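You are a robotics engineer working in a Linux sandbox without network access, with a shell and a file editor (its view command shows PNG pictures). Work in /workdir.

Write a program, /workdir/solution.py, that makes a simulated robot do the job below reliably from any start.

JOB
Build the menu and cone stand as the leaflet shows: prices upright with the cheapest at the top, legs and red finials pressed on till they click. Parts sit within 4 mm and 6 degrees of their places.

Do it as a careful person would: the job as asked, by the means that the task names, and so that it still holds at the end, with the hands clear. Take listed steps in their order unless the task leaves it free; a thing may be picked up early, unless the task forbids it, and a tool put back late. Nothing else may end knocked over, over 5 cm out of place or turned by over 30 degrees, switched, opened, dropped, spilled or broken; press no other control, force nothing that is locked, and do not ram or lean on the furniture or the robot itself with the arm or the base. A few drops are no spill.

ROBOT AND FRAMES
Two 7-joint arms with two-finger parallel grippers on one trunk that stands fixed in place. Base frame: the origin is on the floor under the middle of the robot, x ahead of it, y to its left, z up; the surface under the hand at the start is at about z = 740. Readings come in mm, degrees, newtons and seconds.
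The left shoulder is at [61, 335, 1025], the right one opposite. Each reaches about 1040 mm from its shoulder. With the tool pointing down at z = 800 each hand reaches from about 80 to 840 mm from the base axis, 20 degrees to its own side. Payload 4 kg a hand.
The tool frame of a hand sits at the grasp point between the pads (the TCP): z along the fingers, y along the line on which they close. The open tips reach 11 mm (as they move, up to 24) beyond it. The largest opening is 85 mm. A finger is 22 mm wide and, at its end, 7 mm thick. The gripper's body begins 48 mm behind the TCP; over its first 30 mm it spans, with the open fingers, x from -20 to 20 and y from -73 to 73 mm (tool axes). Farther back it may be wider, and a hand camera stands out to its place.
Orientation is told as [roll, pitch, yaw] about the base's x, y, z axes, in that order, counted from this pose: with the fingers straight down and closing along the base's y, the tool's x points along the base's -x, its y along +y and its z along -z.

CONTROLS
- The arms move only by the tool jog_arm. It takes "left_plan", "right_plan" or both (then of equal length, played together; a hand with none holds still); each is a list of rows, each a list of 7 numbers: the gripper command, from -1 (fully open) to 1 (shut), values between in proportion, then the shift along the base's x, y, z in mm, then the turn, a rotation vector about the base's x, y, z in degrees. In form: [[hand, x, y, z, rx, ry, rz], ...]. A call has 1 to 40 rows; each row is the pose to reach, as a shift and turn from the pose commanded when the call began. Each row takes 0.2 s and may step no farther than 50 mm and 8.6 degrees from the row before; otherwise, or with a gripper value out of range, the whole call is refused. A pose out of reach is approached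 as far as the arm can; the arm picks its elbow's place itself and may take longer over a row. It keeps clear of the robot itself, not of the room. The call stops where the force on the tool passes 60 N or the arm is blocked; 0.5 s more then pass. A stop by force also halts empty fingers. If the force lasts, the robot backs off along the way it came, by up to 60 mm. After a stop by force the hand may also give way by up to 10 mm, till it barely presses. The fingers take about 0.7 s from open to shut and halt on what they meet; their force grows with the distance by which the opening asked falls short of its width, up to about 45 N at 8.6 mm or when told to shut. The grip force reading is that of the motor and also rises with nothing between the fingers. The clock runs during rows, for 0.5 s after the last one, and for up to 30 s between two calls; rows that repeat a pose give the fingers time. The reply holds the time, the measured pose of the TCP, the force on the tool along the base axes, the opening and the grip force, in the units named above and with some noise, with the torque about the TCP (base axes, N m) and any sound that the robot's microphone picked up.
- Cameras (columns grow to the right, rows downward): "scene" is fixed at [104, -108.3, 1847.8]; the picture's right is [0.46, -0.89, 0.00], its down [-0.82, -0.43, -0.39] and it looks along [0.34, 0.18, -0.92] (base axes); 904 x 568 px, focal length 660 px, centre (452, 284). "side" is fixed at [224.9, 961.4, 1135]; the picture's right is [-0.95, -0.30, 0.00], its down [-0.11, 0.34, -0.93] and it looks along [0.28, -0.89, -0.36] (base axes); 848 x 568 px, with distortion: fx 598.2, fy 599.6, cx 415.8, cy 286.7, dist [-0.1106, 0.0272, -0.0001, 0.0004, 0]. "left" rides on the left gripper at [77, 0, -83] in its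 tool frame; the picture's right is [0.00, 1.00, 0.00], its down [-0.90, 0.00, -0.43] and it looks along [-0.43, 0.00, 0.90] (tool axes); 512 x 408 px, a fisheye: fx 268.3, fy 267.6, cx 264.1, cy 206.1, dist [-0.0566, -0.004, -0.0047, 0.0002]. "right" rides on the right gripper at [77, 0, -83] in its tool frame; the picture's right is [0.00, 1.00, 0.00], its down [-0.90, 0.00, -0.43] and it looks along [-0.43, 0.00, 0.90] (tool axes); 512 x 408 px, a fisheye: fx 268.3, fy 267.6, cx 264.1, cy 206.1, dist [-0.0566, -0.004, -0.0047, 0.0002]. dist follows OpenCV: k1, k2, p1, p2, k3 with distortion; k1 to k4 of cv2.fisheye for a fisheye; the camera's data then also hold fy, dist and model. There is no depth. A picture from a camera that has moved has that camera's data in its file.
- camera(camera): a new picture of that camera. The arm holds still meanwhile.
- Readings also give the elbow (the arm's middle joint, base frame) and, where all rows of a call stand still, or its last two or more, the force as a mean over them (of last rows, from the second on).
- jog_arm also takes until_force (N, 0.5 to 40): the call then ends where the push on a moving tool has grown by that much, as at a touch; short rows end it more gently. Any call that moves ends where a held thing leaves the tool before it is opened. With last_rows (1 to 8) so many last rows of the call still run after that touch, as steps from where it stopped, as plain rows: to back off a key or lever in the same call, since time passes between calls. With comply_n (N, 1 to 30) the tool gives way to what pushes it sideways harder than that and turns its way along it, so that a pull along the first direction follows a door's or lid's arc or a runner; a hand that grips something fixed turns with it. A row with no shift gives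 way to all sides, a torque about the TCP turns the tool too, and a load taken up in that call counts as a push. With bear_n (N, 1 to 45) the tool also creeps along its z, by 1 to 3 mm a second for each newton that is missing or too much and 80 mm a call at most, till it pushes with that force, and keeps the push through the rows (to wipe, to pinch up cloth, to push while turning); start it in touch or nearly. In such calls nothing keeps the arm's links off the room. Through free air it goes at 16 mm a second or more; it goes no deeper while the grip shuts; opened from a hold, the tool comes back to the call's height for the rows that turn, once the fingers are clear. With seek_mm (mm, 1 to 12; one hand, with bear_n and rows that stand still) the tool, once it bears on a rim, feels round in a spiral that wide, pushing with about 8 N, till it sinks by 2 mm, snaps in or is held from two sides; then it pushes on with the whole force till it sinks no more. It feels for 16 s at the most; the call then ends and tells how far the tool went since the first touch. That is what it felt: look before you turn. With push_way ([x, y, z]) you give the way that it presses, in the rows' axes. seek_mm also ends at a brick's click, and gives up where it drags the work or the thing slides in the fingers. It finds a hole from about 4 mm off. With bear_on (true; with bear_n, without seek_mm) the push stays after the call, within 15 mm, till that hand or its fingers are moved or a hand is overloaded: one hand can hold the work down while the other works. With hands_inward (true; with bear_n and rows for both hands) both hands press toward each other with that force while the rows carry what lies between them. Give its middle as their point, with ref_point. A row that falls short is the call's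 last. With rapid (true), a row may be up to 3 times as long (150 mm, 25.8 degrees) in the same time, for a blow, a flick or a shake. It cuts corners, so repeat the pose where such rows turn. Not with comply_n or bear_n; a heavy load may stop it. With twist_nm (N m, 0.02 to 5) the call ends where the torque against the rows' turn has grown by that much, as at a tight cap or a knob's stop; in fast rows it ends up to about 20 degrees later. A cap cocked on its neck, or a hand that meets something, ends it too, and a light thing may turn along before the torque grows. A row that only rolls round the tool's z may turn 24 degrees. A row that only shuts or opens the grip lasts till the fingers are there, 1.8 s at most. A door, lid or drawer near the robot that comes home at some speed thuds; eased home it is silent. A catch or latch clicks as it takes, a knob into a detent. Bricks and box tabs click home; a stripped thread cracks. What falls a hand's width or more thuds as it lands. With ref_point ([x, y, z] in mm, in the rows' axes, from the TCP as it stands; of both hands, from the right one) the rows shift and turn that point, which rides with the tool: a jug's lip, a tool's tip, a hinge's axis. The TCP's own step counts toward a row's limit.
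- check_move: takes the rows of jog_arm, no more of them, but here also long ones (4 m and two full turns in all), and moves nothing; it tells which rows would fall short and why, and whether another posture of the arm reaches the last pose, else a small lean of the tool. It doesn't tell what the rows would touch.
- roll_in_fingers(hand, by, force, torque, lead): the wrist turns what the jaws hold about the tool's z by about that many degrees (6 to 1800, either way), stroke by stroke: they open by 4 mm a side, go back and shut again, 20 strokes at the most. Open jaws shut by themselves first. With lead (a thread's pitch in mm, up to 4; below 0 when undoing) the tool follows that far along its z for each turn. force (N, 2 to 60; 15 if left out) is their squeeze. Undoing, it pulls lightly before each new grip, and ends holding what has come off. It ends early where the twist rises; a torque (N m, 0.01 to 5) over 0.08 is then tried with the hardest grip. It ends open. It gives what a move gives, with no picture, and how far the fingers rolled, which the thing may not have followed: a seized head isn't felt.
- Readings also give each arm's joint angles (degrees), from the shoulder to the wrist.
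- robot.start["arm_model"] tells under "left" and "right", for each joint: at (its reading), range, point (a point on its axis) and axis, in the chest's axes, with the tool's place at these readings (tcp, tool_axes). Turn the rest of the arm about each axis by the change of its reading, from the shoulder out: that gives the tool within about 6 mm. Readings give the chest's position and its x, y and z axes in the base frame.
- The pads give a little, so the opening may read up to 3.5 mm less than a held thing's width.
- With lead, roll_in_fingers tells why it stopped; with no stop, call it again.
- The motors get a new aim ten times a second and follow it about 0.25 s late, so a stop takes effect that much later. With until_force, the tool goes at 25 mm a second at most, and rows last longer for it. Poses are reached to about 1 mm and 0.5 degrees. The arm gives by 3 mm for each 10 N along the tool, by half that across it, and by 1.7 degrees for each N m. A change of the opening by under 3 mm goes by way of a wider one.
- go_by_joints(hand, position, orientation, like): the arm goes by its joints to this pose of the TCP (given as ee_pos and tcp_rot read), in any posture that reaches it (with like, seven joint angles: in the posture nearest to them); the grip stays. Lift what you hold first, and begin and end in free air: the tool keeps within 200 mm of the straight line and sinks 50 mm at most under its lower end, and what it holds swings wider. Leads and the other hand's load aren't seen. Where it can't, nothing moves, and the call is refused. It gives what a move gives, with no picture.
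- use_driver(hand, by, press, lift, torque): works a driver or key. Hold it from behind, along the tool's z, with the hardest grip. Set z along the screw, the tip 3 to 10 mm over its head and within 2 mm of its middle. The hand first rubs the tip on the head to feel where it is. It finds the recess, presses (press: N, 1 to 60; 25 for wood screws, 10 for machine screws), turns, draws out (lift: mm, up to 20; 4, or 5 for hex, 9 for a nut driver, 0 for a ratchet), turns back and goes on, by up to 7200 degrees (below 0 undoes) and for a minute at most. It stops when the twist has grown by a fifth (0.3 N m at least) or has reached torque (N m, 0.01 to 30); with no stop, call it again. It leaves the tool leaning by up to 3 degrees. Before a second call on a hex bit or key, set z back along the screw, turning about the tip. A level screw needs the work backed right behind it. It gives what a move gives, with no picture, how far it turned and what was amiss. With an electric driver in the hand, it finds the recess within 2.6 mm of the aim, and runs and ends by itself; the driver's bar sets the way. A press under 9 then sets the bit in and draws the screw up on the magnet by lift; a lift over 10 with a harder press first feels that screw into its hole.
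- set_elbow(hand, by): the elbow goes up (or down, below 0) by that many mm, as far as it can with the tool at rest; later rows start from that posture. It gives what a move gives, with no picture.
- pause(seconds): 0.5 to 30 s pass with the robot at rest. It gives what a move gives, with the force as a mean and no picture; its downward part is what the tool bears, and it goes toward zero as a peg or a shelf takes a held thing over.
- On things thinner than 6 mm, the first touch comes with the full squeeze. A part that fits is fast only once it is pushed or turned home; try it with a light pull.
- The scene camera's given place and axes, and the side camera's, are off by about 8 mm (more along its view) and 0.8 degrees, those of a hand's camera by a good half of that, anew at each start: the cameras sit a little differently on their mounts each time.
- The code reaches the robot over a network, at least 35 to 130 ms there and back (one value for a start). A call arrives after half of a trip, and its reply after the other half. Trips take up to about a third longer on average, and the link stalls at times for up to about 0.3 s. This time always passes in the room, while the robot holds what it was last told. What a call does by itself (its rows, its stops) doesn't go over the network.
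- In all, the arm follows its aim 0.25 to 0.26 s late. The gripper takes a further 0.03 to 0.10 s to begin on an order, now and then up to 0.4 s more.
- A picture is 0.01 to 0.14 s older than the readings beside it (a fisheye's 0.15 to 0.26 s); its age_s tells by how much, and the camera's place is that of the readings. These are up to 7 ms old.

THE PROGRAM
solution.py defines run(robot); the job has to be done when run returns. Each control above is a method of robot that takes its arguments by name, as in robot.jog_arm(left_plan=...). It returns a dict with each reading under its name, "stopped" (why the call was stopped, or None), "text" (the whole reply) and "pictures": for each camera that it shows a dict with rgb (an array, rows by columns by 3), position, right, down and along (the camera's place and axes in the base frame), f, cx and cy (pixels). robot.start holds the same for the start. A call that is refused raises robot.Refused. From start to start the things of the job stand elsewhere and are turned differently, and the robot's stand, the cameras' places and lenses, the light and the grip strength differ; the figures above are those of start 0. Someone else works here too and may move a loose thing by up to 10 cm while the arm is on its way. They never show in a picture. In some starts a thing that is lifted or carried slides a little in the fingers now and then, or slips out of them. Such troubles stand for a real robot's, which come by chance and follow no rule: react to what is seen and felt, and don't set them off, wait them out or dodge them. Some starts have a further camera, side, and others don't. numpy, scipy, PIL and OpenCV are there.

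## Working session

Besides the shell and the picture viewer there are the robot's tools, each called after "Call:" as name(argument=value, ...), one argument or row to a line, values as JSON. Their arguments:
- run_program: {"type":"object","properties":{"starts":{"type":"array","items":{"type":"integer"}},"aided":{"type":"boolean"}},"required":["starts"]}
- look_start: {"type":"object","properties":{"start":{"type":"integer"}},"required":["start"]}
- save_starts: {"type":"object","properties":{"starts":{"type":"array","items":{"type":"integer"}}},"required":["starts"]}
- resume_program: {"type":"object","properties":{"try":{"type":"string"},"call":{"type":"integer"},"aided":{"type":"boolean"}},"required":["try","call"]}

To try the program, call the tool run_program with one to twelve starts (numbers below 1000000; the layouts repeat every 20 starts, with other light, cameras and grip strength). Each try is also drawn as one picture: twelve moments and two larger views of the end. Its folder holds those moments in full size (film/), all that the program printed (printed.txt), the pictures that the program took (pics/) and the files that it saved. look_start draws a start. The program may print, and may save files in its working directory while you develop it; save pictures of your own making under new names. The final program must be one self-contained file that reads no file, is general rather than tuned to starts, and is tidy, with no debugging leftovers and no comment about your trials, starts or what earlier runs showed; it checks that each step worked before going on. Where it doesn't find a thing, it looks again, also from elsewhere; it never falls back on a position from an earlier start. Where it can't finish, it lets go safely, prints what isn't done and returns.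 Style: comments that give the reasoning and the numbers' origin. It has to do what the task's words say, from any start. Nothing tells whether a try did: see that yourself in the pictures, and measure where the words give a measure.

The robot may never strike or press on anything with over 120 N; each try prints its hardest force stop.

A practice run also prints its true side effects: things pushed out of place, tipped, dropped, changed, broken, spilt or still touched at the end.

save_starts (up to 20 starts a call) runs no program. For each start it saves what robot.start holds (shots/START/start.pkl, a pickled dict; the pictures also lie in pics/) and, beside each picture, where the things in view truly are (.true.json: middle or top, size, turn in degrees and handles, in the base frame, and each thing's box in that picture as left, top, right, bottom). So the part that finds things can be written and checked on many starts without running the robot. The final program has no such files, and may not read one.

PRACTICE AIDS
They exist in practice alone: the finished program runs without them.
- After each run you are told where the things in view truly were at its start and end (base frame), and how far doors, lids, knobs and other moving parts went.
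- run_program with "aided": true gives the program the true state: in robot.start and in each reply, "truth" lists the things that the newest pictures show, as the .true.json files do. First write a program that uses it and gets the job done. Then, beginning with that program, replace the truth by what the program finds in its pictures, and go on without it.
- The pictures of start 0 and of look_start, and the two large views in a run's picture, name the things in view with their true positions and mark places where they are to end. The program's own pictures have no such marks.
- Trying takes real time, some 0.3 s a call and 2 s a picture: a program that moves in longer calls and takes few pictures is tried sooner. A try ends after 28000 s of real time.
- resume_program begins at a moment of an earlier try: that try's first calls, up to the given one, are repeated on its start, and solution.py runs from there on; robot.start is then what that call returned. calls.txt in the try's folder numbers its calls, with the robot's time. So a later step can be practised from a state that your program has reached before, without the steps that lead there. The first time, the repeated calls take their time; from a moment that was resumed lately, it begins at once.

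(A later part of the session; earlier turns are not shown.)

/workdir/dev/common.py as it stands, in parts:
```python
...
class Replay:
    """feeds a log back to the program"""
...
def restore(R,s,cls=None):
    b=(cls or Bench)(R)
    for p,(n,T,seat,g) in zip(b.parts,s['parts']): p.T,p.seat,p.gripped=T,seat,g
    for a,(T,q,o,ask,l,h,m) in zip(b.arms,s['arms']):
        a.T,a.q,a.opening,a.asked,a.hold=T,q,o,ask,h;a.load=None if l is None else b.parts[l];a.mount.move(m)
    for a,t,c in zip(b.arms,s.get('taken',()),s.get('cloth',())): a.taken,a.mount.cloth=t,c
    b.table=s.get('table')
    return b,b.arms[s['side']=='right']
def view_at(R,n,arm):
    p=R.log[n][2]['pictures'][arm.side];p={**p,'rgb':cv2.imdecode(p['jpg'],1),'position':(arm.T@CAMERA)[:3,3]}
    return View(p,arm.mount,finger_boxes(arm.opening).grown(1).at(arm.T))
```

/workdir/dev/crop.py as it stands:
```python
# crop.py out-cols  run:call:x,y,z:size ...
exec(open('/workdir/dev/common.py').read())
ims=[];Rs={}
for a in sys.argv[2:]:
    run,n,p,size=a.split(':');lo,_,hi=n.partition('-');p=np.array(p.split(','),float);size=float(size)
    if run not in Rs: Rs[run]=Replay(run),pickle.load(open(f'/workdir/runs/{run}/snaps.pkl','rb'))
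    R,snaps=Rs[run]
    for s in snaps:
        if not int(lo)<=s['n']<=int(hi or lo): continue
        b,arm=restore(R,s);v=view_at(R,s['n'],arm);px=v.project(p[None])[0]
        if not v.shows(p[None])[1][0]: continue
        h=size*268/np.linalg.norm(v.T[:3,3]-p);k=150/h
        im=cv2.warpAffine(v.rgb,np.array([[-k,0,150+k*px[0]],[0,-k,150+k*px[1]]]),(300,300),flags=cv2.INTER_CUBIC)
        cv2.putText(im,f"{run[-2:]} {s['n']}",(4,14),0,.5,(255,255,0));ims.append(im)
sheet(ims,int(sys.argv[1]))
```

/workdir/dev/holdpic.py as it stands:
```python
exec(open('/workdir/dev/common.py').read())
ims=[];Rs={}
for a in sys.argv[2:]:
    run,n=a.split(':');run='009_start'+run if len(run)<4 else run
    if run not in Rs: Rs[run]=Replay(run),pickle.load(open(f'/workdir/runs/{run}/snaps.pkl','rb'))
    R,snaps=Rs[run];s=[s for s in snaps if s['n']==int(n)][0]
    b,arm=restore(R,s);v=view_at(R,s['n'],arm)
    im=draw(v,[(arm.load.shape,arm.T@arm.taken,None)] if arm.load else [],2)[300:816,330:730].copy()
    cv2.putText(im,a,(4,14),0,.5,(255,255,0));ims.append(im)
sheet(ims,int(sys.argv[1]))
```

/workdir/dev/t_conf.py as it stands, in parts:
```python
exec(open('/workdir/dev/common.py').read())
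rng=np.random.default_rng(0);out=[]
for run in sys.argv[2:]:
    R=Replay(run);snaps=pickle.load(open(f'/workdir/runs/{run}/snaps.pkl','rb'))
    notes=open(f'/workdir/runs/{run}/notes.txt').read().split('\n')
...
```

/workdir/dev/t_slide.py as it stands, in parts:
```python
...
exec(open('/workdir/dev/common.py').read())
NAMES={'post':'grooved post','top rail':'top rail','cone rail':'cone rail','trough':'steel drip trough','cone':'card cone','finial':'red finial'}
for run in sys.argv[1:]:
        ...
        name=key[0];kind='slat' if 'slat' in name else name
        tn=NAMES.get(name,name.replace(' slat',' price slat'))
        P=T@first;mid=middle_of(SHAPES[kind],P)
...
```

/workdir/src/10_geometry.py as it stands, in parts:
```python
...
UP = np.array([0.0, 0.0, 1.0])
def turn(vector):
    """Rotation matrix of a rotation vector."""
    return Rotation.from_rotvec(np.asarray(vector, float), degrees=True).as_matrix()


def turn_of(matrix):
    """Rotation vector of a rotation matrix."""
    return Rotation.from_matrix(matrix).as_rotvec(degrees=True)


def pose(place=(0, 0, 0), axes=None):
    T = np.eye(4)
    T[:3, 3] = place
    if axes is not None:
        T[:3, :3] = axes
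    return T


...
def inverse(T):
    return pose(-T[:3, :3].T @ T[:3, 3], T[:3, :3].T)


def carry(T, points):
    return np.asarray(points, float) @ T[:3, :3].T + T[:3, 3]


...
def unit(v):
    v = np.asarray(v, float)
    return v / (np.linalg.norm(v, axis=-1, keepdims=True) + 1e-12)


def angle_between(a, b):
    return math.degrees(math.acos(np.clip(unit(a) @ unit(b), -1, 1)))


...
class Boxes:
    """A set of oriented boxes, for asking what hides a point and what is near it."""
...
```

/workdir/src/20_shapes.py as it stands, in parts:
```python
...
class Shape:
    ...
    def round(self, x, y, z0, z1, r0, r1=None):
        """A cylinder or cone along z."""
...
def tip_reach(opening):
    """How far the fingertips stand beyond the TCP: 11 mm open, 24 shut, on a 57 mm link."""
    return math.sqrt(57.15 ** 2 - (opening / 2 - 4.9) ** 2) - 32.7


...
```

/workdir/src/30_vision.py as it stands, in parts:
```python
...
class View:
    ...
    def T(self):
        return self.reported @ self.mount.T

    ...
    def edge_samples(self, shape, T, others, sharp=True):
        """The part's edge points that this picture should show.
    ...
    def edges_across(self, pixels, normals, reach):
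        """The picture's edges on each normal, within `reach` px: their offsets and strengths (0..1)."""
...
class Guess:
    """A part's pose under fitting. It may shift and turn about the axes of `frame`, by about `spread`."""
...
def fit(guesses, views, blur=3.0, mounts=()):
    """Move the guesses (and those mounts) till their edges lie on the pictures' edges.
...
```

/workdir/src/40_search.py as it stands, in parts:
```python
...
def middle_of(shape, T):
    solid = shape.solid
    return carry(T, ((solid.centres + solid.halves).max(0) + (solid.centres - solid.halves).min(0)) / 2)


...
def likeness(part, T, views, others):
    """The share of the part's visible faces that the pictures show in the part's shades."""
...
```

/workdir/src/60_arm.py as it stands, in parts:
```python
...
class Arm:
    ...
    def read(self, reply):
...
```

```bash
cd /workdir; cat > dev/t_hold.py <<'E'
# all hypotheses for each hold picture, against the truth
exec(open('/workdir/dev/common.py').read())
NAMES={'post':'grooved post','top rail':'top rail','cone rail':'cone rail','trough':'steel drip trough','cone':'card cone','finial':'red finial'}
out=[]
for run in sys.argv[2:]:
    R=Replay(run);snaps=pickle.load(open(f'/workdir/runs/{run}/snaps.pkl','rb'))
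    limit={'33':240,'36':407,'24':400}.get(run[-2:],1e9)
    cur=None
    for s in snaps:
        if s['n']>limit: break
        b,arm=restore(R,s);p=arm.load
        key=None if p is None else b.parts.index(p)
        if key!=cur: cur=key;k=0;first=arm.taken
        if p is None or k>=3: continue
        k+=1;v=view_at(R,s['n'],arm);T=arm.T@first;mid=middle_of(p.shape,T)
        c=[t for t in R.log[s['n']][2].get('truth',[]) if t['name']==NAMES.get(p.name,p.name.replace(' slat',' price slat')) and np.linalg.norm(t['centre']-mid)<40]
        c=min(c,key=lambda t:np.linalg.norm(t['centre']-mid)) if c else None
        pads=arm.T@pose((0,0,tip_reach(arm.opening)-8))
        def row(g):
            m=middle_of(p.shape,g.T);tl=angle_between(g.T[:3,2],UP)
            return dict(f=g.firmness,s=g.support,n=g.count,d=arm.T[:3,:3].T@(m-mid),sw=turn_of(arm.T[:3,:3].T@g.T[:3,:3]@T[:3,:3].T@arm.T[:3,:3])[1],
                 e=None if c is None else np.linalg.norm(c['centre']-m),et=None if c is None else abs(c['tilt']-min(tl,180-tl)),l=likeness(p,g.T,[v],Boxes()))
        g=Guess(p.shape,T,pads,[0.7,0.6,0.4,0.3,0.5,0.4]);fit([g],[v],3);rows=[row(g)]
        if g.firmness<0.75 or (c and rows[0]['e']>2.5):
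            down=(-arm.T[2,:3])*[1,0,1]
            for drop,sw in itertools.product((-8,3,8,13),(-8,0,8)):
                o=Guess(p.shape,pads@pose(drop*down,turn(sw*Y))@inverse(pads)@T,pads,[2.5,.6,2.5,.3,3,.4]);fit([o],[v],5);rows.append(row(o))
        out.append((run[-2:],s['n'],p.name,k,rows))
pickle.dump(out,open(sys.argv[1],'wb'))
E
export OMP_NUM_THREADS=1 OPENBLAS_NUM_THREADS=1
time (python3 dev/t_hold.py dev/c1.pkl 009_start2{1,2,3,4,5,7} & python3 dev/t_hold.py dev/c2.pkl 009_start{28,30,31,33,36,39}; wait) 2>&1 | tail; cat > dev/t_hold2.py <<'E'
import pickle,numpy as np
o=pickle.load(open('/workdir/dev/c1.pkl','rb'))+pickle.load(open('/workdir/dev/c2.pkl','rb'))
np.set_printoptions(precision=0,suppress=True,linewidth=170)
f=lambda r:f"f{r['f']:.2f} s{r['s']:.2f} l{r['l']:.2f} e{r['e'] or 0:.0f},{r['et'] or 0:.0f}"
print(len(o))
for run,n,name,k,rows in o:
    if len(rows)==1: continue
    b=max(rows[1:],key=lambda r:r['f']*r['s']);z=rows[0]
    slid=z['e'] is not None and (z['e']>3.2 or z['et']>2.6)
    big=np.linalg.norm(b['d'])>2.5 or abs(b['sw'])>2
    if slid or (big and b['f']*b['s']>z['f']*z['s']+.08): print('S' if slid else ' ',run,n,name[:7],k,f(z),'|',f(b),b['d'][[0,2]],round(b['sw']))
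E
python3 dev/t_hold2.py
```

```text
631
S 21 74 post 2 f0.28 s0.52 l0.26 e7,3 | f0.69 s0.75 l0.34 e2,0 [1. 6.] -4
S 21 77 post 3 f0.35 s0.57 l0.32 e6,4 | f0.69 s0.76 l0.35 e1,0 [1. 7.] -5
  21 127 pink sl 1 f0.73 s0.74 l0.83 e1,1 | f0.89 s0.86 l0.83 e11,2 [-3. 10.] 5
  21 158 brown s 2 f0.42 s0.53 l0.87 e2,1 | f0.51 s0.59 l0.83 e10,4 [ 0. -9.] -3
  21 161 brown s 3 f0.41 s0.48 l0.87 e2,1 | f0.54 s0.57 l0.90 e6,2 [0. 8.] -1
  21 417 finial 2 f0.39 s0.44 l0.96 e0,1 | f0.54 s0.56 l0.95 e7,1 [ 4. -6.] -1
  21 445 leg 2 f0.40 s0.62 l0.61 e0,0 | f0.55 s0.64 l0.63 e0,0 [-3.  3.] 2
  21 474 leg 2 f0.35 s0.60 l0.67 e0,0 | f0.50 s0.64 l0.69 e0,0 [-4.  6.] 3
  21 477 leg 3 f0.36 s0.58 l0.68 e0,0 | f0.47 s0.65 l0.69 e0,0 [-4.  6.] 3
  21 598 cone 3 f0.59 s0.78 l0.53 e2,0 | f0.71 s0.77 l0.55 e11,2 [ -2. -10.] 3
  22 134 pink sl 2 f0.56 s0.65 l0.83 e1,0 | f0.63 s0.72 l0.85 e2,1 [0. 3.] 1
  22 379 finial 3 f0.55 s0.57 l0.97 e0,0 | f0.68 s0.72 l0.97 e0,0 [ 2. -3.] 0
  22 524 leg 1 f0.30 s0.46 l0.38 e0,0 | f0.47 s0.55 l0.39 e0,0 [-3.  4.] 3
  22 673 cone 1 f0.38 s0.69 l0.85 e1,0 | f0.59 s0.77 l0.85 e11,2 [ -2. -11.] 3
  22 742 cone 1 f0.39 s0.72 l0.85 e1,0 | f0.68 s0.81 l0.82 e12,3 [ -3. -11.] 3
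  22 781 cone 1 f0.39 s0.72 l0.85 e1,0 | f0.48 s0.76 l0.84 e9,0 [-2. -9.] 0
  23 133 pink sl 1 f0.65 s0.75 l0.90 e1,0 | f0.71 s0.81 l0.91 e2,2 [1. 2.] -2
  23 137 pink sl 2 f0.70 s0.76 l0.84 e2,0 | f0.77 s0.81 l0.88 e3,1 [0. 2.] -1
  23 163 brown s 1 f0.52 s0.68 l0.89 e2,0 | f0.68 s0.71 l0.86 e7,2 [ 0. -6.] -2
S 23 230 orange  1 f0.09 s0.62 l0.64 e14,8 | f0.89 s0.87 l0.81 e2,5 [-4. 11.] 4
S 23 234 orange  2 f0.09 s0.51 l0.84 e15,1 | f0.76 s0.81 l0.90 e1,2 [-5. 14.] 6
S 23 237 orange  3 f0.35 s0.45 l0.79 e15,1 | f0.80 s0.83 l0.89 e8,2 [-2.  6.] -1
  23 351 finial 2 f0.61 s0.65 l0.96 e1,1 | f0.72 s0.77 l0.96 e3,7 [ 1. -2.] 8
  23 354 finial 3 f0.55 s0.57 l0.96 e1,0 | f0.66 s0.68 l0.96 e2,8 [ 0. -1.] 8
  23 519 leg 1 f0.36 s0.62 l0.77 e0,0 | f0.57 s0.69 l0.78 e0,0 [-3.  3.] 3
  23 523 leg 2 f0.39 s0.65 l0.74 e0,0 | f0.56 s0.67 l0.77 e0,0 [-3.  3.] 2
  23 526 leg 3 f0.38 s0.62 l0.76 e0,0 | f0.54 s0.70 l0.79 e0,0 [-3.  3.] 3
  23 557 leg 3 f0.26 s0.54 l0.72 e0,0 | f0.35 s0.64 l0.74 e0,0 [-4.  4.] 3
S 23 585 trough 2 f0.43 s0.78 l0.75 e5,0 | f0.91 s0.92 l0.75 e1,0 [ 3. -4.] 1
S 23 588 trough 3 f0.49 s0.72 l0.80 e14,0 | f0.94 s0.92 l0.83 e1,0 [  5. -10.] 2
S 23 645 trough 2 f0.49 s0.77 l0.75 e6,0 | f0.91 s0.92 l0.76 e1,0 [ 3. -6.] 0
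S 23 648 trough 3 f0.38 s0.73 l0.74 e6,1 | f0.95 s0.93 l0.76 e1,0 [ 3. -6.] 0
  23 705 cone 1 f0.61 s0.79 l0.89 e2,0 | f0.69 s0.81 l0.89 e8,0 [ 0. -8.] 0
  23 712 cone 3 f0.38 s0.75 l0.74 e1,1 | f0.62 s0.73 l0.76 e8,1 [ 0. -8.] 1
  23 766 cone 1 f0.38 s0.78 l0.83 e1,0 | f0.57 s0.72 l0.83 e5,6 [-1. -4.] 6
  24 179 brown s 1 f0.40 s0.63 l0.89 e1,0 | f0.57 s0.67 l0.89 e5,1 [-1. -5.] -2
  24 244 orange  3 f0.69 s0.80 l0.93 e1,1 | f0.82 s0.86 l0.93 e5,6 [ 5. -2.] -8
  24 298 white s 1 f0.50 s0.77 l0.86 e2,1 | f0.63 s0.83 l0.84 e7,9 [-5.  4.] 9
  25 228 orange  3 f0.71 s0.81 l0.91 e1,0 | f0.91 s0.90 l0.91 e3,3 [2. 3.] -3
  25 398 finial 1 f0.29 s0.39 l0.96 e0,0 | f0.46 s0.52 l0.94 e0,0 [ 2. -4.] 7
  25 402 finial 2 f0.32 s0.39 l0.96 e0,0 | f0.44 s0.53 l0.95 e0,0 [ 2. -4.] -9
  25 405 finial 3 f0.42 s0.44 l0.96 e0,0 | f0.48 s0.56 l0.94 e0,0 [ 3. -4.] -9
  25 454 leg 1 f0.29 s0.64 l0.78 e0,0 | f0.60 s0.70 l0.78 e0,0 [-3.  3.] 3
  25 458 leg 2 f0.29 s0.65 l0.77 e0,0 | f0.63 s0.75 l0.77 e0,0 [-2.  2.] 3
  25 461 leg 3 f0.32 s0.65 l0.74 e0,0 | f0.65 s0.75 l0.76 e0,0 [-2.  3.] 3
  25 537 leg 2 f0.35 s0.64 l0.71 e0,0 | f0.53 s0.65 l0.73 e0,0 [-4.  5.] 2
  25 626 cone 1 f0.41 s0.69 l0.91 e1,1 | f0.50 s0.75 l0.90 e2,1 [ 3. -1.] -1
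  25 659 cone 1 f0.74 s0.86 l0.84 e2,0 | f0.87 s0.88 l0.79 e10,1 [-1. -9.] 2
  25 688 cone 1 f0.71 s0.84 l0.88 e1,0 | f0.86 s0.88 l0.86 e10,1 [-1. -9.] 2
  27 164 brown s 3 f0.36 s0.44 l0.79 e2,0 | f0.54 s0.58 l0.76 e12,6 [  2. -11.] -6
S 27 216 purple  2 f0.09 s0.36 l0.64 e13,1 | f0.80 s0.78 l0.93 e5,2 [-4.  8.] -3
S 27 219 purple  3 f0.23 s0.38 l0.57 e14,1 | f0.78 s0.78 l0.93 e5,1 [-5.  8.] -2
  27 294 yellow  2 f0.70 s0.78 l0.96 e2,0 | f0.83 s0.86 l0.96 e4,3 [-1. -2.] 3
  27 326 white s 2 f0.72 s0.81 l0.74 e2,1 | f0.89 s0.90 l0.69 e5,1 [-2. -4.] 1
  27 329 white s 3 f0.59 s0.83 l0.53 e1,1 | f0.81 s0.84 l0.52 e3,1 [-3. -1.] 3
  27 420 finial 3 f0.53 s0.59 l0.97 e1,1 | f0.68 s0.70 l0.96 e3,7 [ 2. -3.] 8
  27 469 finial 1 f0.21 s0.25 l0.93 e0,0 | f0.48 s0.67 l0.91 e0,0 [ 2. -5.] -1
  27 473 finial 2 f0.23 s0.27 l0.94 e0,0 | f0.49 s0.67 l0.92 e0,0 [ 2. -5.] -9
  27 476 finial 3 f0.25 s0.31 l0.95 e0,0 | f0.48 s0.67 l0.92 e0,0 [ 2. -5.] -1
  27 871 cone 1 f0.39 s0.76 l0.90 e2,0 | f0.62 s0.78 l0.89 e10,1 [ -0. -10.] 1
S 28 191 brown s 2 f0.37 s0.44 l0.81 e4,4 | f0.52 s0.54 l0.81 e5,5 [-3.  8.] 9
S 28 194 brown s 3 f0.33 s0.40 l0.83 e5,7 | f0.55 s0.54 l0.81 e7,4 [-3. 12.] 11
  28 248 orange  1 f0.74 s0.82 l0.80 e1,0 | f0.83 s0.86 l0.85 e5,3 [-1.  5.] 3
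S 28 280 yellow  2 f0.81 s0.84 l0.92 e3,0 | f0.87 s0.86 l0.91 e4,0 [-2. -1.] 1
  28 536 leg 1 f0.10 s0.26 l0.63 e0,0 | f0.58 s0.71 l0.77 e0,0 [-4. 14.] 3
  28 540 leg 2 f0.11 s0.24 l0.57 e0,0 | f0.55 s0.72 l0.74 e0,0 [-4. 14.] 3
  28 543 leg 3 f0.11 s0.24 l0.57 e0,0 | f0.51 s0.69 l0.73 e0,0 [-4. 13.] 3
  28 768 cone 2 f0.42 s0.70 l0.72 e1,1 | f0.65 s0.69 l0.74 e8,1 [-0. -7.] 1
  28 792 cone 1 f0.73 s0.83 l0.86 e1,0 | f0.80 s0.87 l0.84 e8,2 [-2. -7.] 2
S 30 74 post 2 f0.10 s0.72 l0.53 e10,0 | f0.78 s0.81 l0.55 e1,0 [6. 7.] -1
S 30 77 post 3 f0.12 s0.70 l0.54 e10,0 | f0.78 s0.82 l0.57 e2,0 [6. 7.] 0
  30 231 orange  2 f0.64 s0.71 l0.78 e1,0 | f0.73 s0.79 l0.75 e6,2 [-1.  6.] 2
  30 292 white s 2 f0.71 s0.74 l0.91 e2,0 | f0.82 s0.85 l0.85 e5,0 [-1. -4.] 1
  30 295 white s 3 f0.72 s0.76 l0.89 e1,0 | f0.82 s0.85 l0.85 e5,1 [-2. -4.] 1
  30 323 top rai 2 f0.40 s0.69 l0.81 e1,0 | f0.63 s0.73 l0.86 e4,2 [-2.  3.] 2
  30 326 top rai 3 f0.40 s0.66 l0.81 e1,1 | f0.64 s0.73 l0.87 e4,2 [-2.  3.] 2
  30 357 finial 3 f0.73 s0.75 l0.94 e0,0 | f0.84 s0.82 l0.93 e0,0 [ 2. -2.] -8
  30 390 finial 3 f0.70 s0.71 l0.97 e2,1 | f0.79 s0.77 l0.97 e2,7 [ 0. -1.] -8
  30 446 finial 2 f0.65 s0.69 l0.90 e1,0 | f0.74 s0.78 l0.89 e3,2 [ 1. -3.] -8
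  30 498 leg 1 f0.29 s0.66 l0.53 e0,0 | f0.55 s0.68 l0.56 e0,0 [-4.  5.] 3
  30 502 leg 2 f0.31 s0.66 l0.51 e0,0 | f0.63 s0.76 l0.54 e0,0 [-3.  4.] 3
  30 505 leg 3 f0.33 s0.65 l0.58 e0,0 | f0.63 s0.74 l0.61 e0,0 [-3.  4.] 3
  30 622 cone 1 f0.41 s0.80 l0.81 e1,0 | f0.78 s0.86 l0.81 e11,1 [ -2. -10.] 2
  30 629 cone 3 f0.41 s0.75 l0.71 e1,0 | f0.58 s0.80 l0.72 e9,1 [-2. -9.] 2
  31 138 pink sl 3 f0.71 s0.74 l0.76 e2,0 | f0.76 s0.80 l0.77 e8,3 [-1.  7.] 3
  31 200 purple  3 f0.67 s0.74 l0.97 e2,0 | f0.82 s0.81 l0.95 e4,5 [-1.  2.] 5
  31 259 yellow  2 f0.70 s0.78 l0.80 e1,0 | f0.82 s0.84 l0.77 e3,4 [-2. -1.] 4
  31 285 white s 2 f0.62 s0.78 l0.75 e1,1 | f0.83 s0.85 l0.65 e5,2 [ 1. -5.] -2
  31 405 finial 1 f0.63 s0.67 l0.95 e1,1 | f0.78 s0.80 l0.95 e2,7 [ 1. -3.] 8
  31 409 finial 2 f0.64 s0.67 l0.95 e1,1 | f0.79 s0.80 l0.95 e2,7 [ 2. -3.] 8
  31 412 finial 3 f0.62 s0.63 l0.95 e2,1 | f0.72 s0.74 l0.95 e2,7 [ 1. -3.] 8
  31 467 finial 1 f0.63 s0.65 l0.94 e2,1 | f0.74 s0.78 l0.93 e2,0 [ 2. -3.] -8
  31 471 finial 2 f0.62 s0.64 l0.96 e2,1 | f0.74 s0.77 l0.95 e2,7 [ 1. -3.] 8
  31 474 finial 3 f0.72 s0.72 l0.94 e2,2 | f0.80 s0.80 l0.95 e1,6 [ 1. -2.] 8
  31 549 leg 2 f0.46 s0.58 l0.76 e0,0 | f0.53 s0.70 l0.79 e0,0 [-3.  3.] -1
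  31 552 leg 3 f0.46 s0.61 l0.77 e0,0 | f0.55 s0.69 l0.80 e0,0 [-4.  5.] 0
  31 672 cone 1 f0.42 s0.79 l0.78 e1,0 | f0.79 s0.88 l0.80 e14,1 [ 4. 13.] 1
  31 705 cone 1 f0.55 s0.78 l0.88 e1,0 | f0.67 s0.83 l0.83 e11,2 [ -1. -10.] 2
  31 733 cone 1 f0.38 s0.78 l0.82 e1,1 | f0.82 s0.88 l0.80 e9,3 [-3. -9.] 2
  31 739 cone 2 f0.37 s0.72 l0.84 e1,0 | f0.72 s0.82 l0.83 e9,2 [-2. -8.] 1
S 33 136 pink sl 2 f0.70 s0.71 l0.68 e3,3 | f0.68 s0.73 l0.71 e1,2 [-0.  3.] 1
S 33 139 pink sl 3 f0.69 s0.72 l0.74 e3,4 | f0.70 s0.74 l0.76 e0,3 [-0.  3.] 1
  33 229 brown s 2 f0.23 s0.33 l0.84 e3,1 | f0.39 s0.47 l0.81 e16,4 [ -0. -14.] -3
  36 222 purple  2 f0.62 s0.69 l0.77 e1,0 | f0.69 s0.76 l0.74 e6,3 [-3.  5.] 6
  36 256 orange  3 f0.67 s0.78 l0.84 e2,0 | f0.83 s0.86 l0.86 e2,0 [1. 2.] -2
  36 282 yellow  1 f0.51 s0.67 l0.70 e2,1 | f0.62 s0.74 l0.74 e11,6 [-7.  9.] 6
S 36 286 yellow  2 f0.10 s0.70 l0.88 e7,5 | f0.76 s0.80 l0.86 e6,5 [-8. 11.] 11
S 36 289 yellow  3 f0.10 s0.67 l0.85 e7,6 | f0.75 s0.76 l0.84 e3,3 [-6.  7.] 9
  39 218 purple  2 f0.63 s0.67 l0.90 e2,1 | f0.78 s0.81 l0.89 e7,1 [-1. -7.] -1
  39 221 purple  3 f0.63 s0.69 l0.93 e2,1 | f0.78 s0.81 l0.91 e5,0 [-1. -5.] 0
S 39 279 yellow  2 f0.89 s0.88 l0.94 e4,1 | f0.90 s0.89 l0.94 e5,0 [-1. -2.] 1
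S 39 282 yellow  3 f0.70 s0.89 l0.92 e5,2 | f0.92 s0.92 l0.91 e6,1 [ 1. -2.] -1
  39 334 white s 2 f0.55 s0.75 l0.69 e2,0 | f0.78 s0.90 l0.68 e3,5 [-1.  3.] 7
  39 364 top rai 3 f0.27 s0.44 l0.83 e2,0 | f0.38 s0.60 l0.83 e3,0 [-0.  3.] 1
  39 415 finial 1 f0.50 s0.55 l0.96 e1,1 | f0.54 s0.66 l0.96 e2,9 [ 1. -2.] -8
  39 419 finial 2 f0.44 s0.53 l0.95 e3,1 | f0.48 s0.66 l0.96 e2,7 [ 1. -2.] 8
  39 422 finial 3 f0.44 s0.50 l0.95 e2,1 | f0.49 s0.61 l0.95 e3,8 [ 2. -3.] -9
  39 451 finial 2 f0.60 s0.65 l0.91 e0,0 | f0.79 s0.77 l0.91 e0,0 [-3.  3.] 0
  39 454 finial 3 f0.56 s0.64 l0.89 e0,0 | f0.76 s0.74 l0.89 e0,0 [-3.  3.] 0
  39 473 finial 1 f0.59 s0.65 l0.91 e0,0 | f0.67 s0.71 l0.92 e0,0 [-2.  3.] -8
  39 515 leg 2 f0.28 s0.50 l0.65 e0,0 | f0.57 s0.65 l0.68 e0,0 [-3.  4.] 3
  39 518 leg 3 f0.29 s0.53 l0.68 e0,0 | f0.59 s0.67 l0.70 e0,0 [-3.  3.] 3
real	4m12.104s
user	7m28.151s
sys	0m1.300s
```

```bash
cd /workdir; cat > dev/t_size.py <<'E'
# signed offsets (mm, outward) of the outlines of held round parts
exec(open('/workdir/dev/common.py').read())
res=collections.defaultdict(list)
for run in sys.argv[1:]:
    R=Replay(run);snaps=pickle.load(open(f'/workdir/runs/{run}/snaps.pkl','rb'));cur=None
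    for s in snaps:
        b,arm=restore(R,s);p=arm.load
        key=None if p is None else b.parts.index(p)
        new=key!=cur;cur=key
        if p is None or not new or p.kind not in('leg','cone','finial'): continue
        v=view_at(R,s['n'],arm);T=arm.T@arm.taken
        P,px,n,sl,e=v.edge_samples(p.shape,T,None)
        off,st=v.edges_across(px,n,5);o=off[:,0];L=carry(inverse(T),P)
        out=unit(L*[1,1,0]) if p.kind!='finial' else unit(L-[0,0,12.5])
        g=((out@T[:3,:3].T)*sl).sum(1);ok=(st[:,0]>.5)&(abs(g)>.8*np.linalg.norm(sl,axis=1))
        side=np.sign(carry(inverse(arm.T),P)[:,1]);ys=abs((out@T[:3,:3].T)@arm.T[:3,1])>.8
        for zb in np.unique(L[:,2]//20):
            m=ok&(L[:,2]//20==zb)
            a,c=m&ys&(side>0),m&ys&(side<0)
            if a.any() and c.any(): res[p.kind,zb,'w'].append(((np.median((o/g)[a])+np.median((o/g)[c]))/2,(np.median((o/g)[a])-np.median((o/g)[c]))/2))
            if (m&~ys).sum()>2: res[p.kind,zb,'front'].append((np.median((o/g)[m&~ys]),0))
for k in sorted(res): print(k,len(res[k]),np.median(res[k],0),np.std(res[k],0))
E
export OMP_NUM_THREADS=1 OPENBLAS_NUM_THREADS=1; python3 dev/t_size.py 009_start{21,22,23,25,27,28,30,31,39}; python3 dev/crop.py 5 009_start22:336-339:0,0,0:30 2>/dev/null; python3 - <<'E'
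import pickle,numpy as np
for s in (22,):
    snaps=pickle.load(open(f'/workdir/runs/009_start{s}/snaps.pkl','rb'))
    print([(n,np.round(T[:3,3]).tolist()) for n,T,_,_ in snaps[13]['parts'] if n in('finial','leg')],[x['n'] for x in snaps if 330<x['n']<362])
E
```

```text
('cone', np.float64(-1.0), 'w') 3 [ 0.53 -0.22] [0.33 0.65]
('cone', np.float64(0.0), 'front') 2 [0.97 0.  ] [0.08 0.  ]
('cone', np.float64(0.0), 'w') 32 [0.5  0.47] [0.16 0.8 ]
('cone', np.float64(1.0), 'w') 32 [0.41 0.46] [0.16 0.66]
('cone', np.float64(2.0), 'w') 32 [0.31 0.52] [0.18 0.51]
('cone', np.float64(3.0), 'w') 32 [0.24 0.55] [0.2  0.38]
('cone', np.float64(4.0), 'w') 32 [-0.7   0.07] [0.54 0.56]
('cone', np.float64(5.0), 'front') 2 [-0.67  0.  ] [0.51 0.  ]
('cone', np.float64(5.0), 'w') 30 [-0.82  0.14] [0.66 0.57]
('finial', np.float64(0.0), 'front') 41 [0.11 0.  ] [0.27 0.  ]
('finial', np.float64(0.0), 'w') 41 [0.14 0.53] [0.37 0.38]
('finial', np.float64(1.0), 'front') 14 [0.65 0.  ] [0.52 0.  ]
('leg', np.float64(0.0), 'front') 19 [-0.16  0.  ] [0.71 0.  ]
('leg', np.float64(0.0), 'w') 19 [0.15 0.63] [0.33 0.41]
('leg', np.float64(1.0), 'w') 1 [0.19 0.73] [0. 0.]
('leg', np.float64(2.0), 'front') 19 [-0.73  0.  ] [0.6 0. ]
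('leg', np.float64(2.0), 'w') 19 [0.1  0.81] [0.46 0.49]
('leg', np.float64(3.0), 'front') 17 [-0.46  0.  ] [0.5 0. ]
('leg', np.float64(3.0), 'w') 17 [0.19 0.68] [0.34 0.5 ]
[('leg', [441.0, -257.0, 740.0]), ('leg', [511.0, -225.0, 740.0]), ('finial', [409.0, -331.0, 740.0]), ('finial', [448.0, -530.0, 740.0])] [331, 335, 338, 344, 348, 351, 359]
```

```bash
cd /workdir; export OMP_NUM_THREADS=1 OPENBLAS_NUM_THREADS=1; python3 dev/crop.py 5 009_start22:335-338:409,-331,752:22 009_start22:747-750:587,-175,979:22 009_start22:785-790:600,34,979:22 009_start22:216-222:448,-530,752:22 009_start36:467-483:0,0,0:22 009_start36:505-530:485,188,752:22; python3 dev/holdpic.py 4 36:453 36:456 36:470 36:483 >/dev/null; cp dev/t.png dev/t2.png;  python3 dev/crop.py 5 009_start22:335-338:409,-331,752:22 009_start22:747-750:587,-175,979:22 009_start22:785-790:600,34,979:22 009_start36:505-530:485,188,752:22; python3 - <<'E'
import cv2,numpy as np
a=cv2.imread('/workdir/dev/t.png');b=cv2.imread('/workdir/dev/t2.png')[:200]
w=max(a.shape[1],b.shape[1]);p=lambda i:np.pad(i,((0,0),(0,w-i.shape[1]),(0,0)))
cv2.imwrite('/workdir/dev/t.png',np.vstack([p(a),p(b)]))
E
```

```text
(no output)
```

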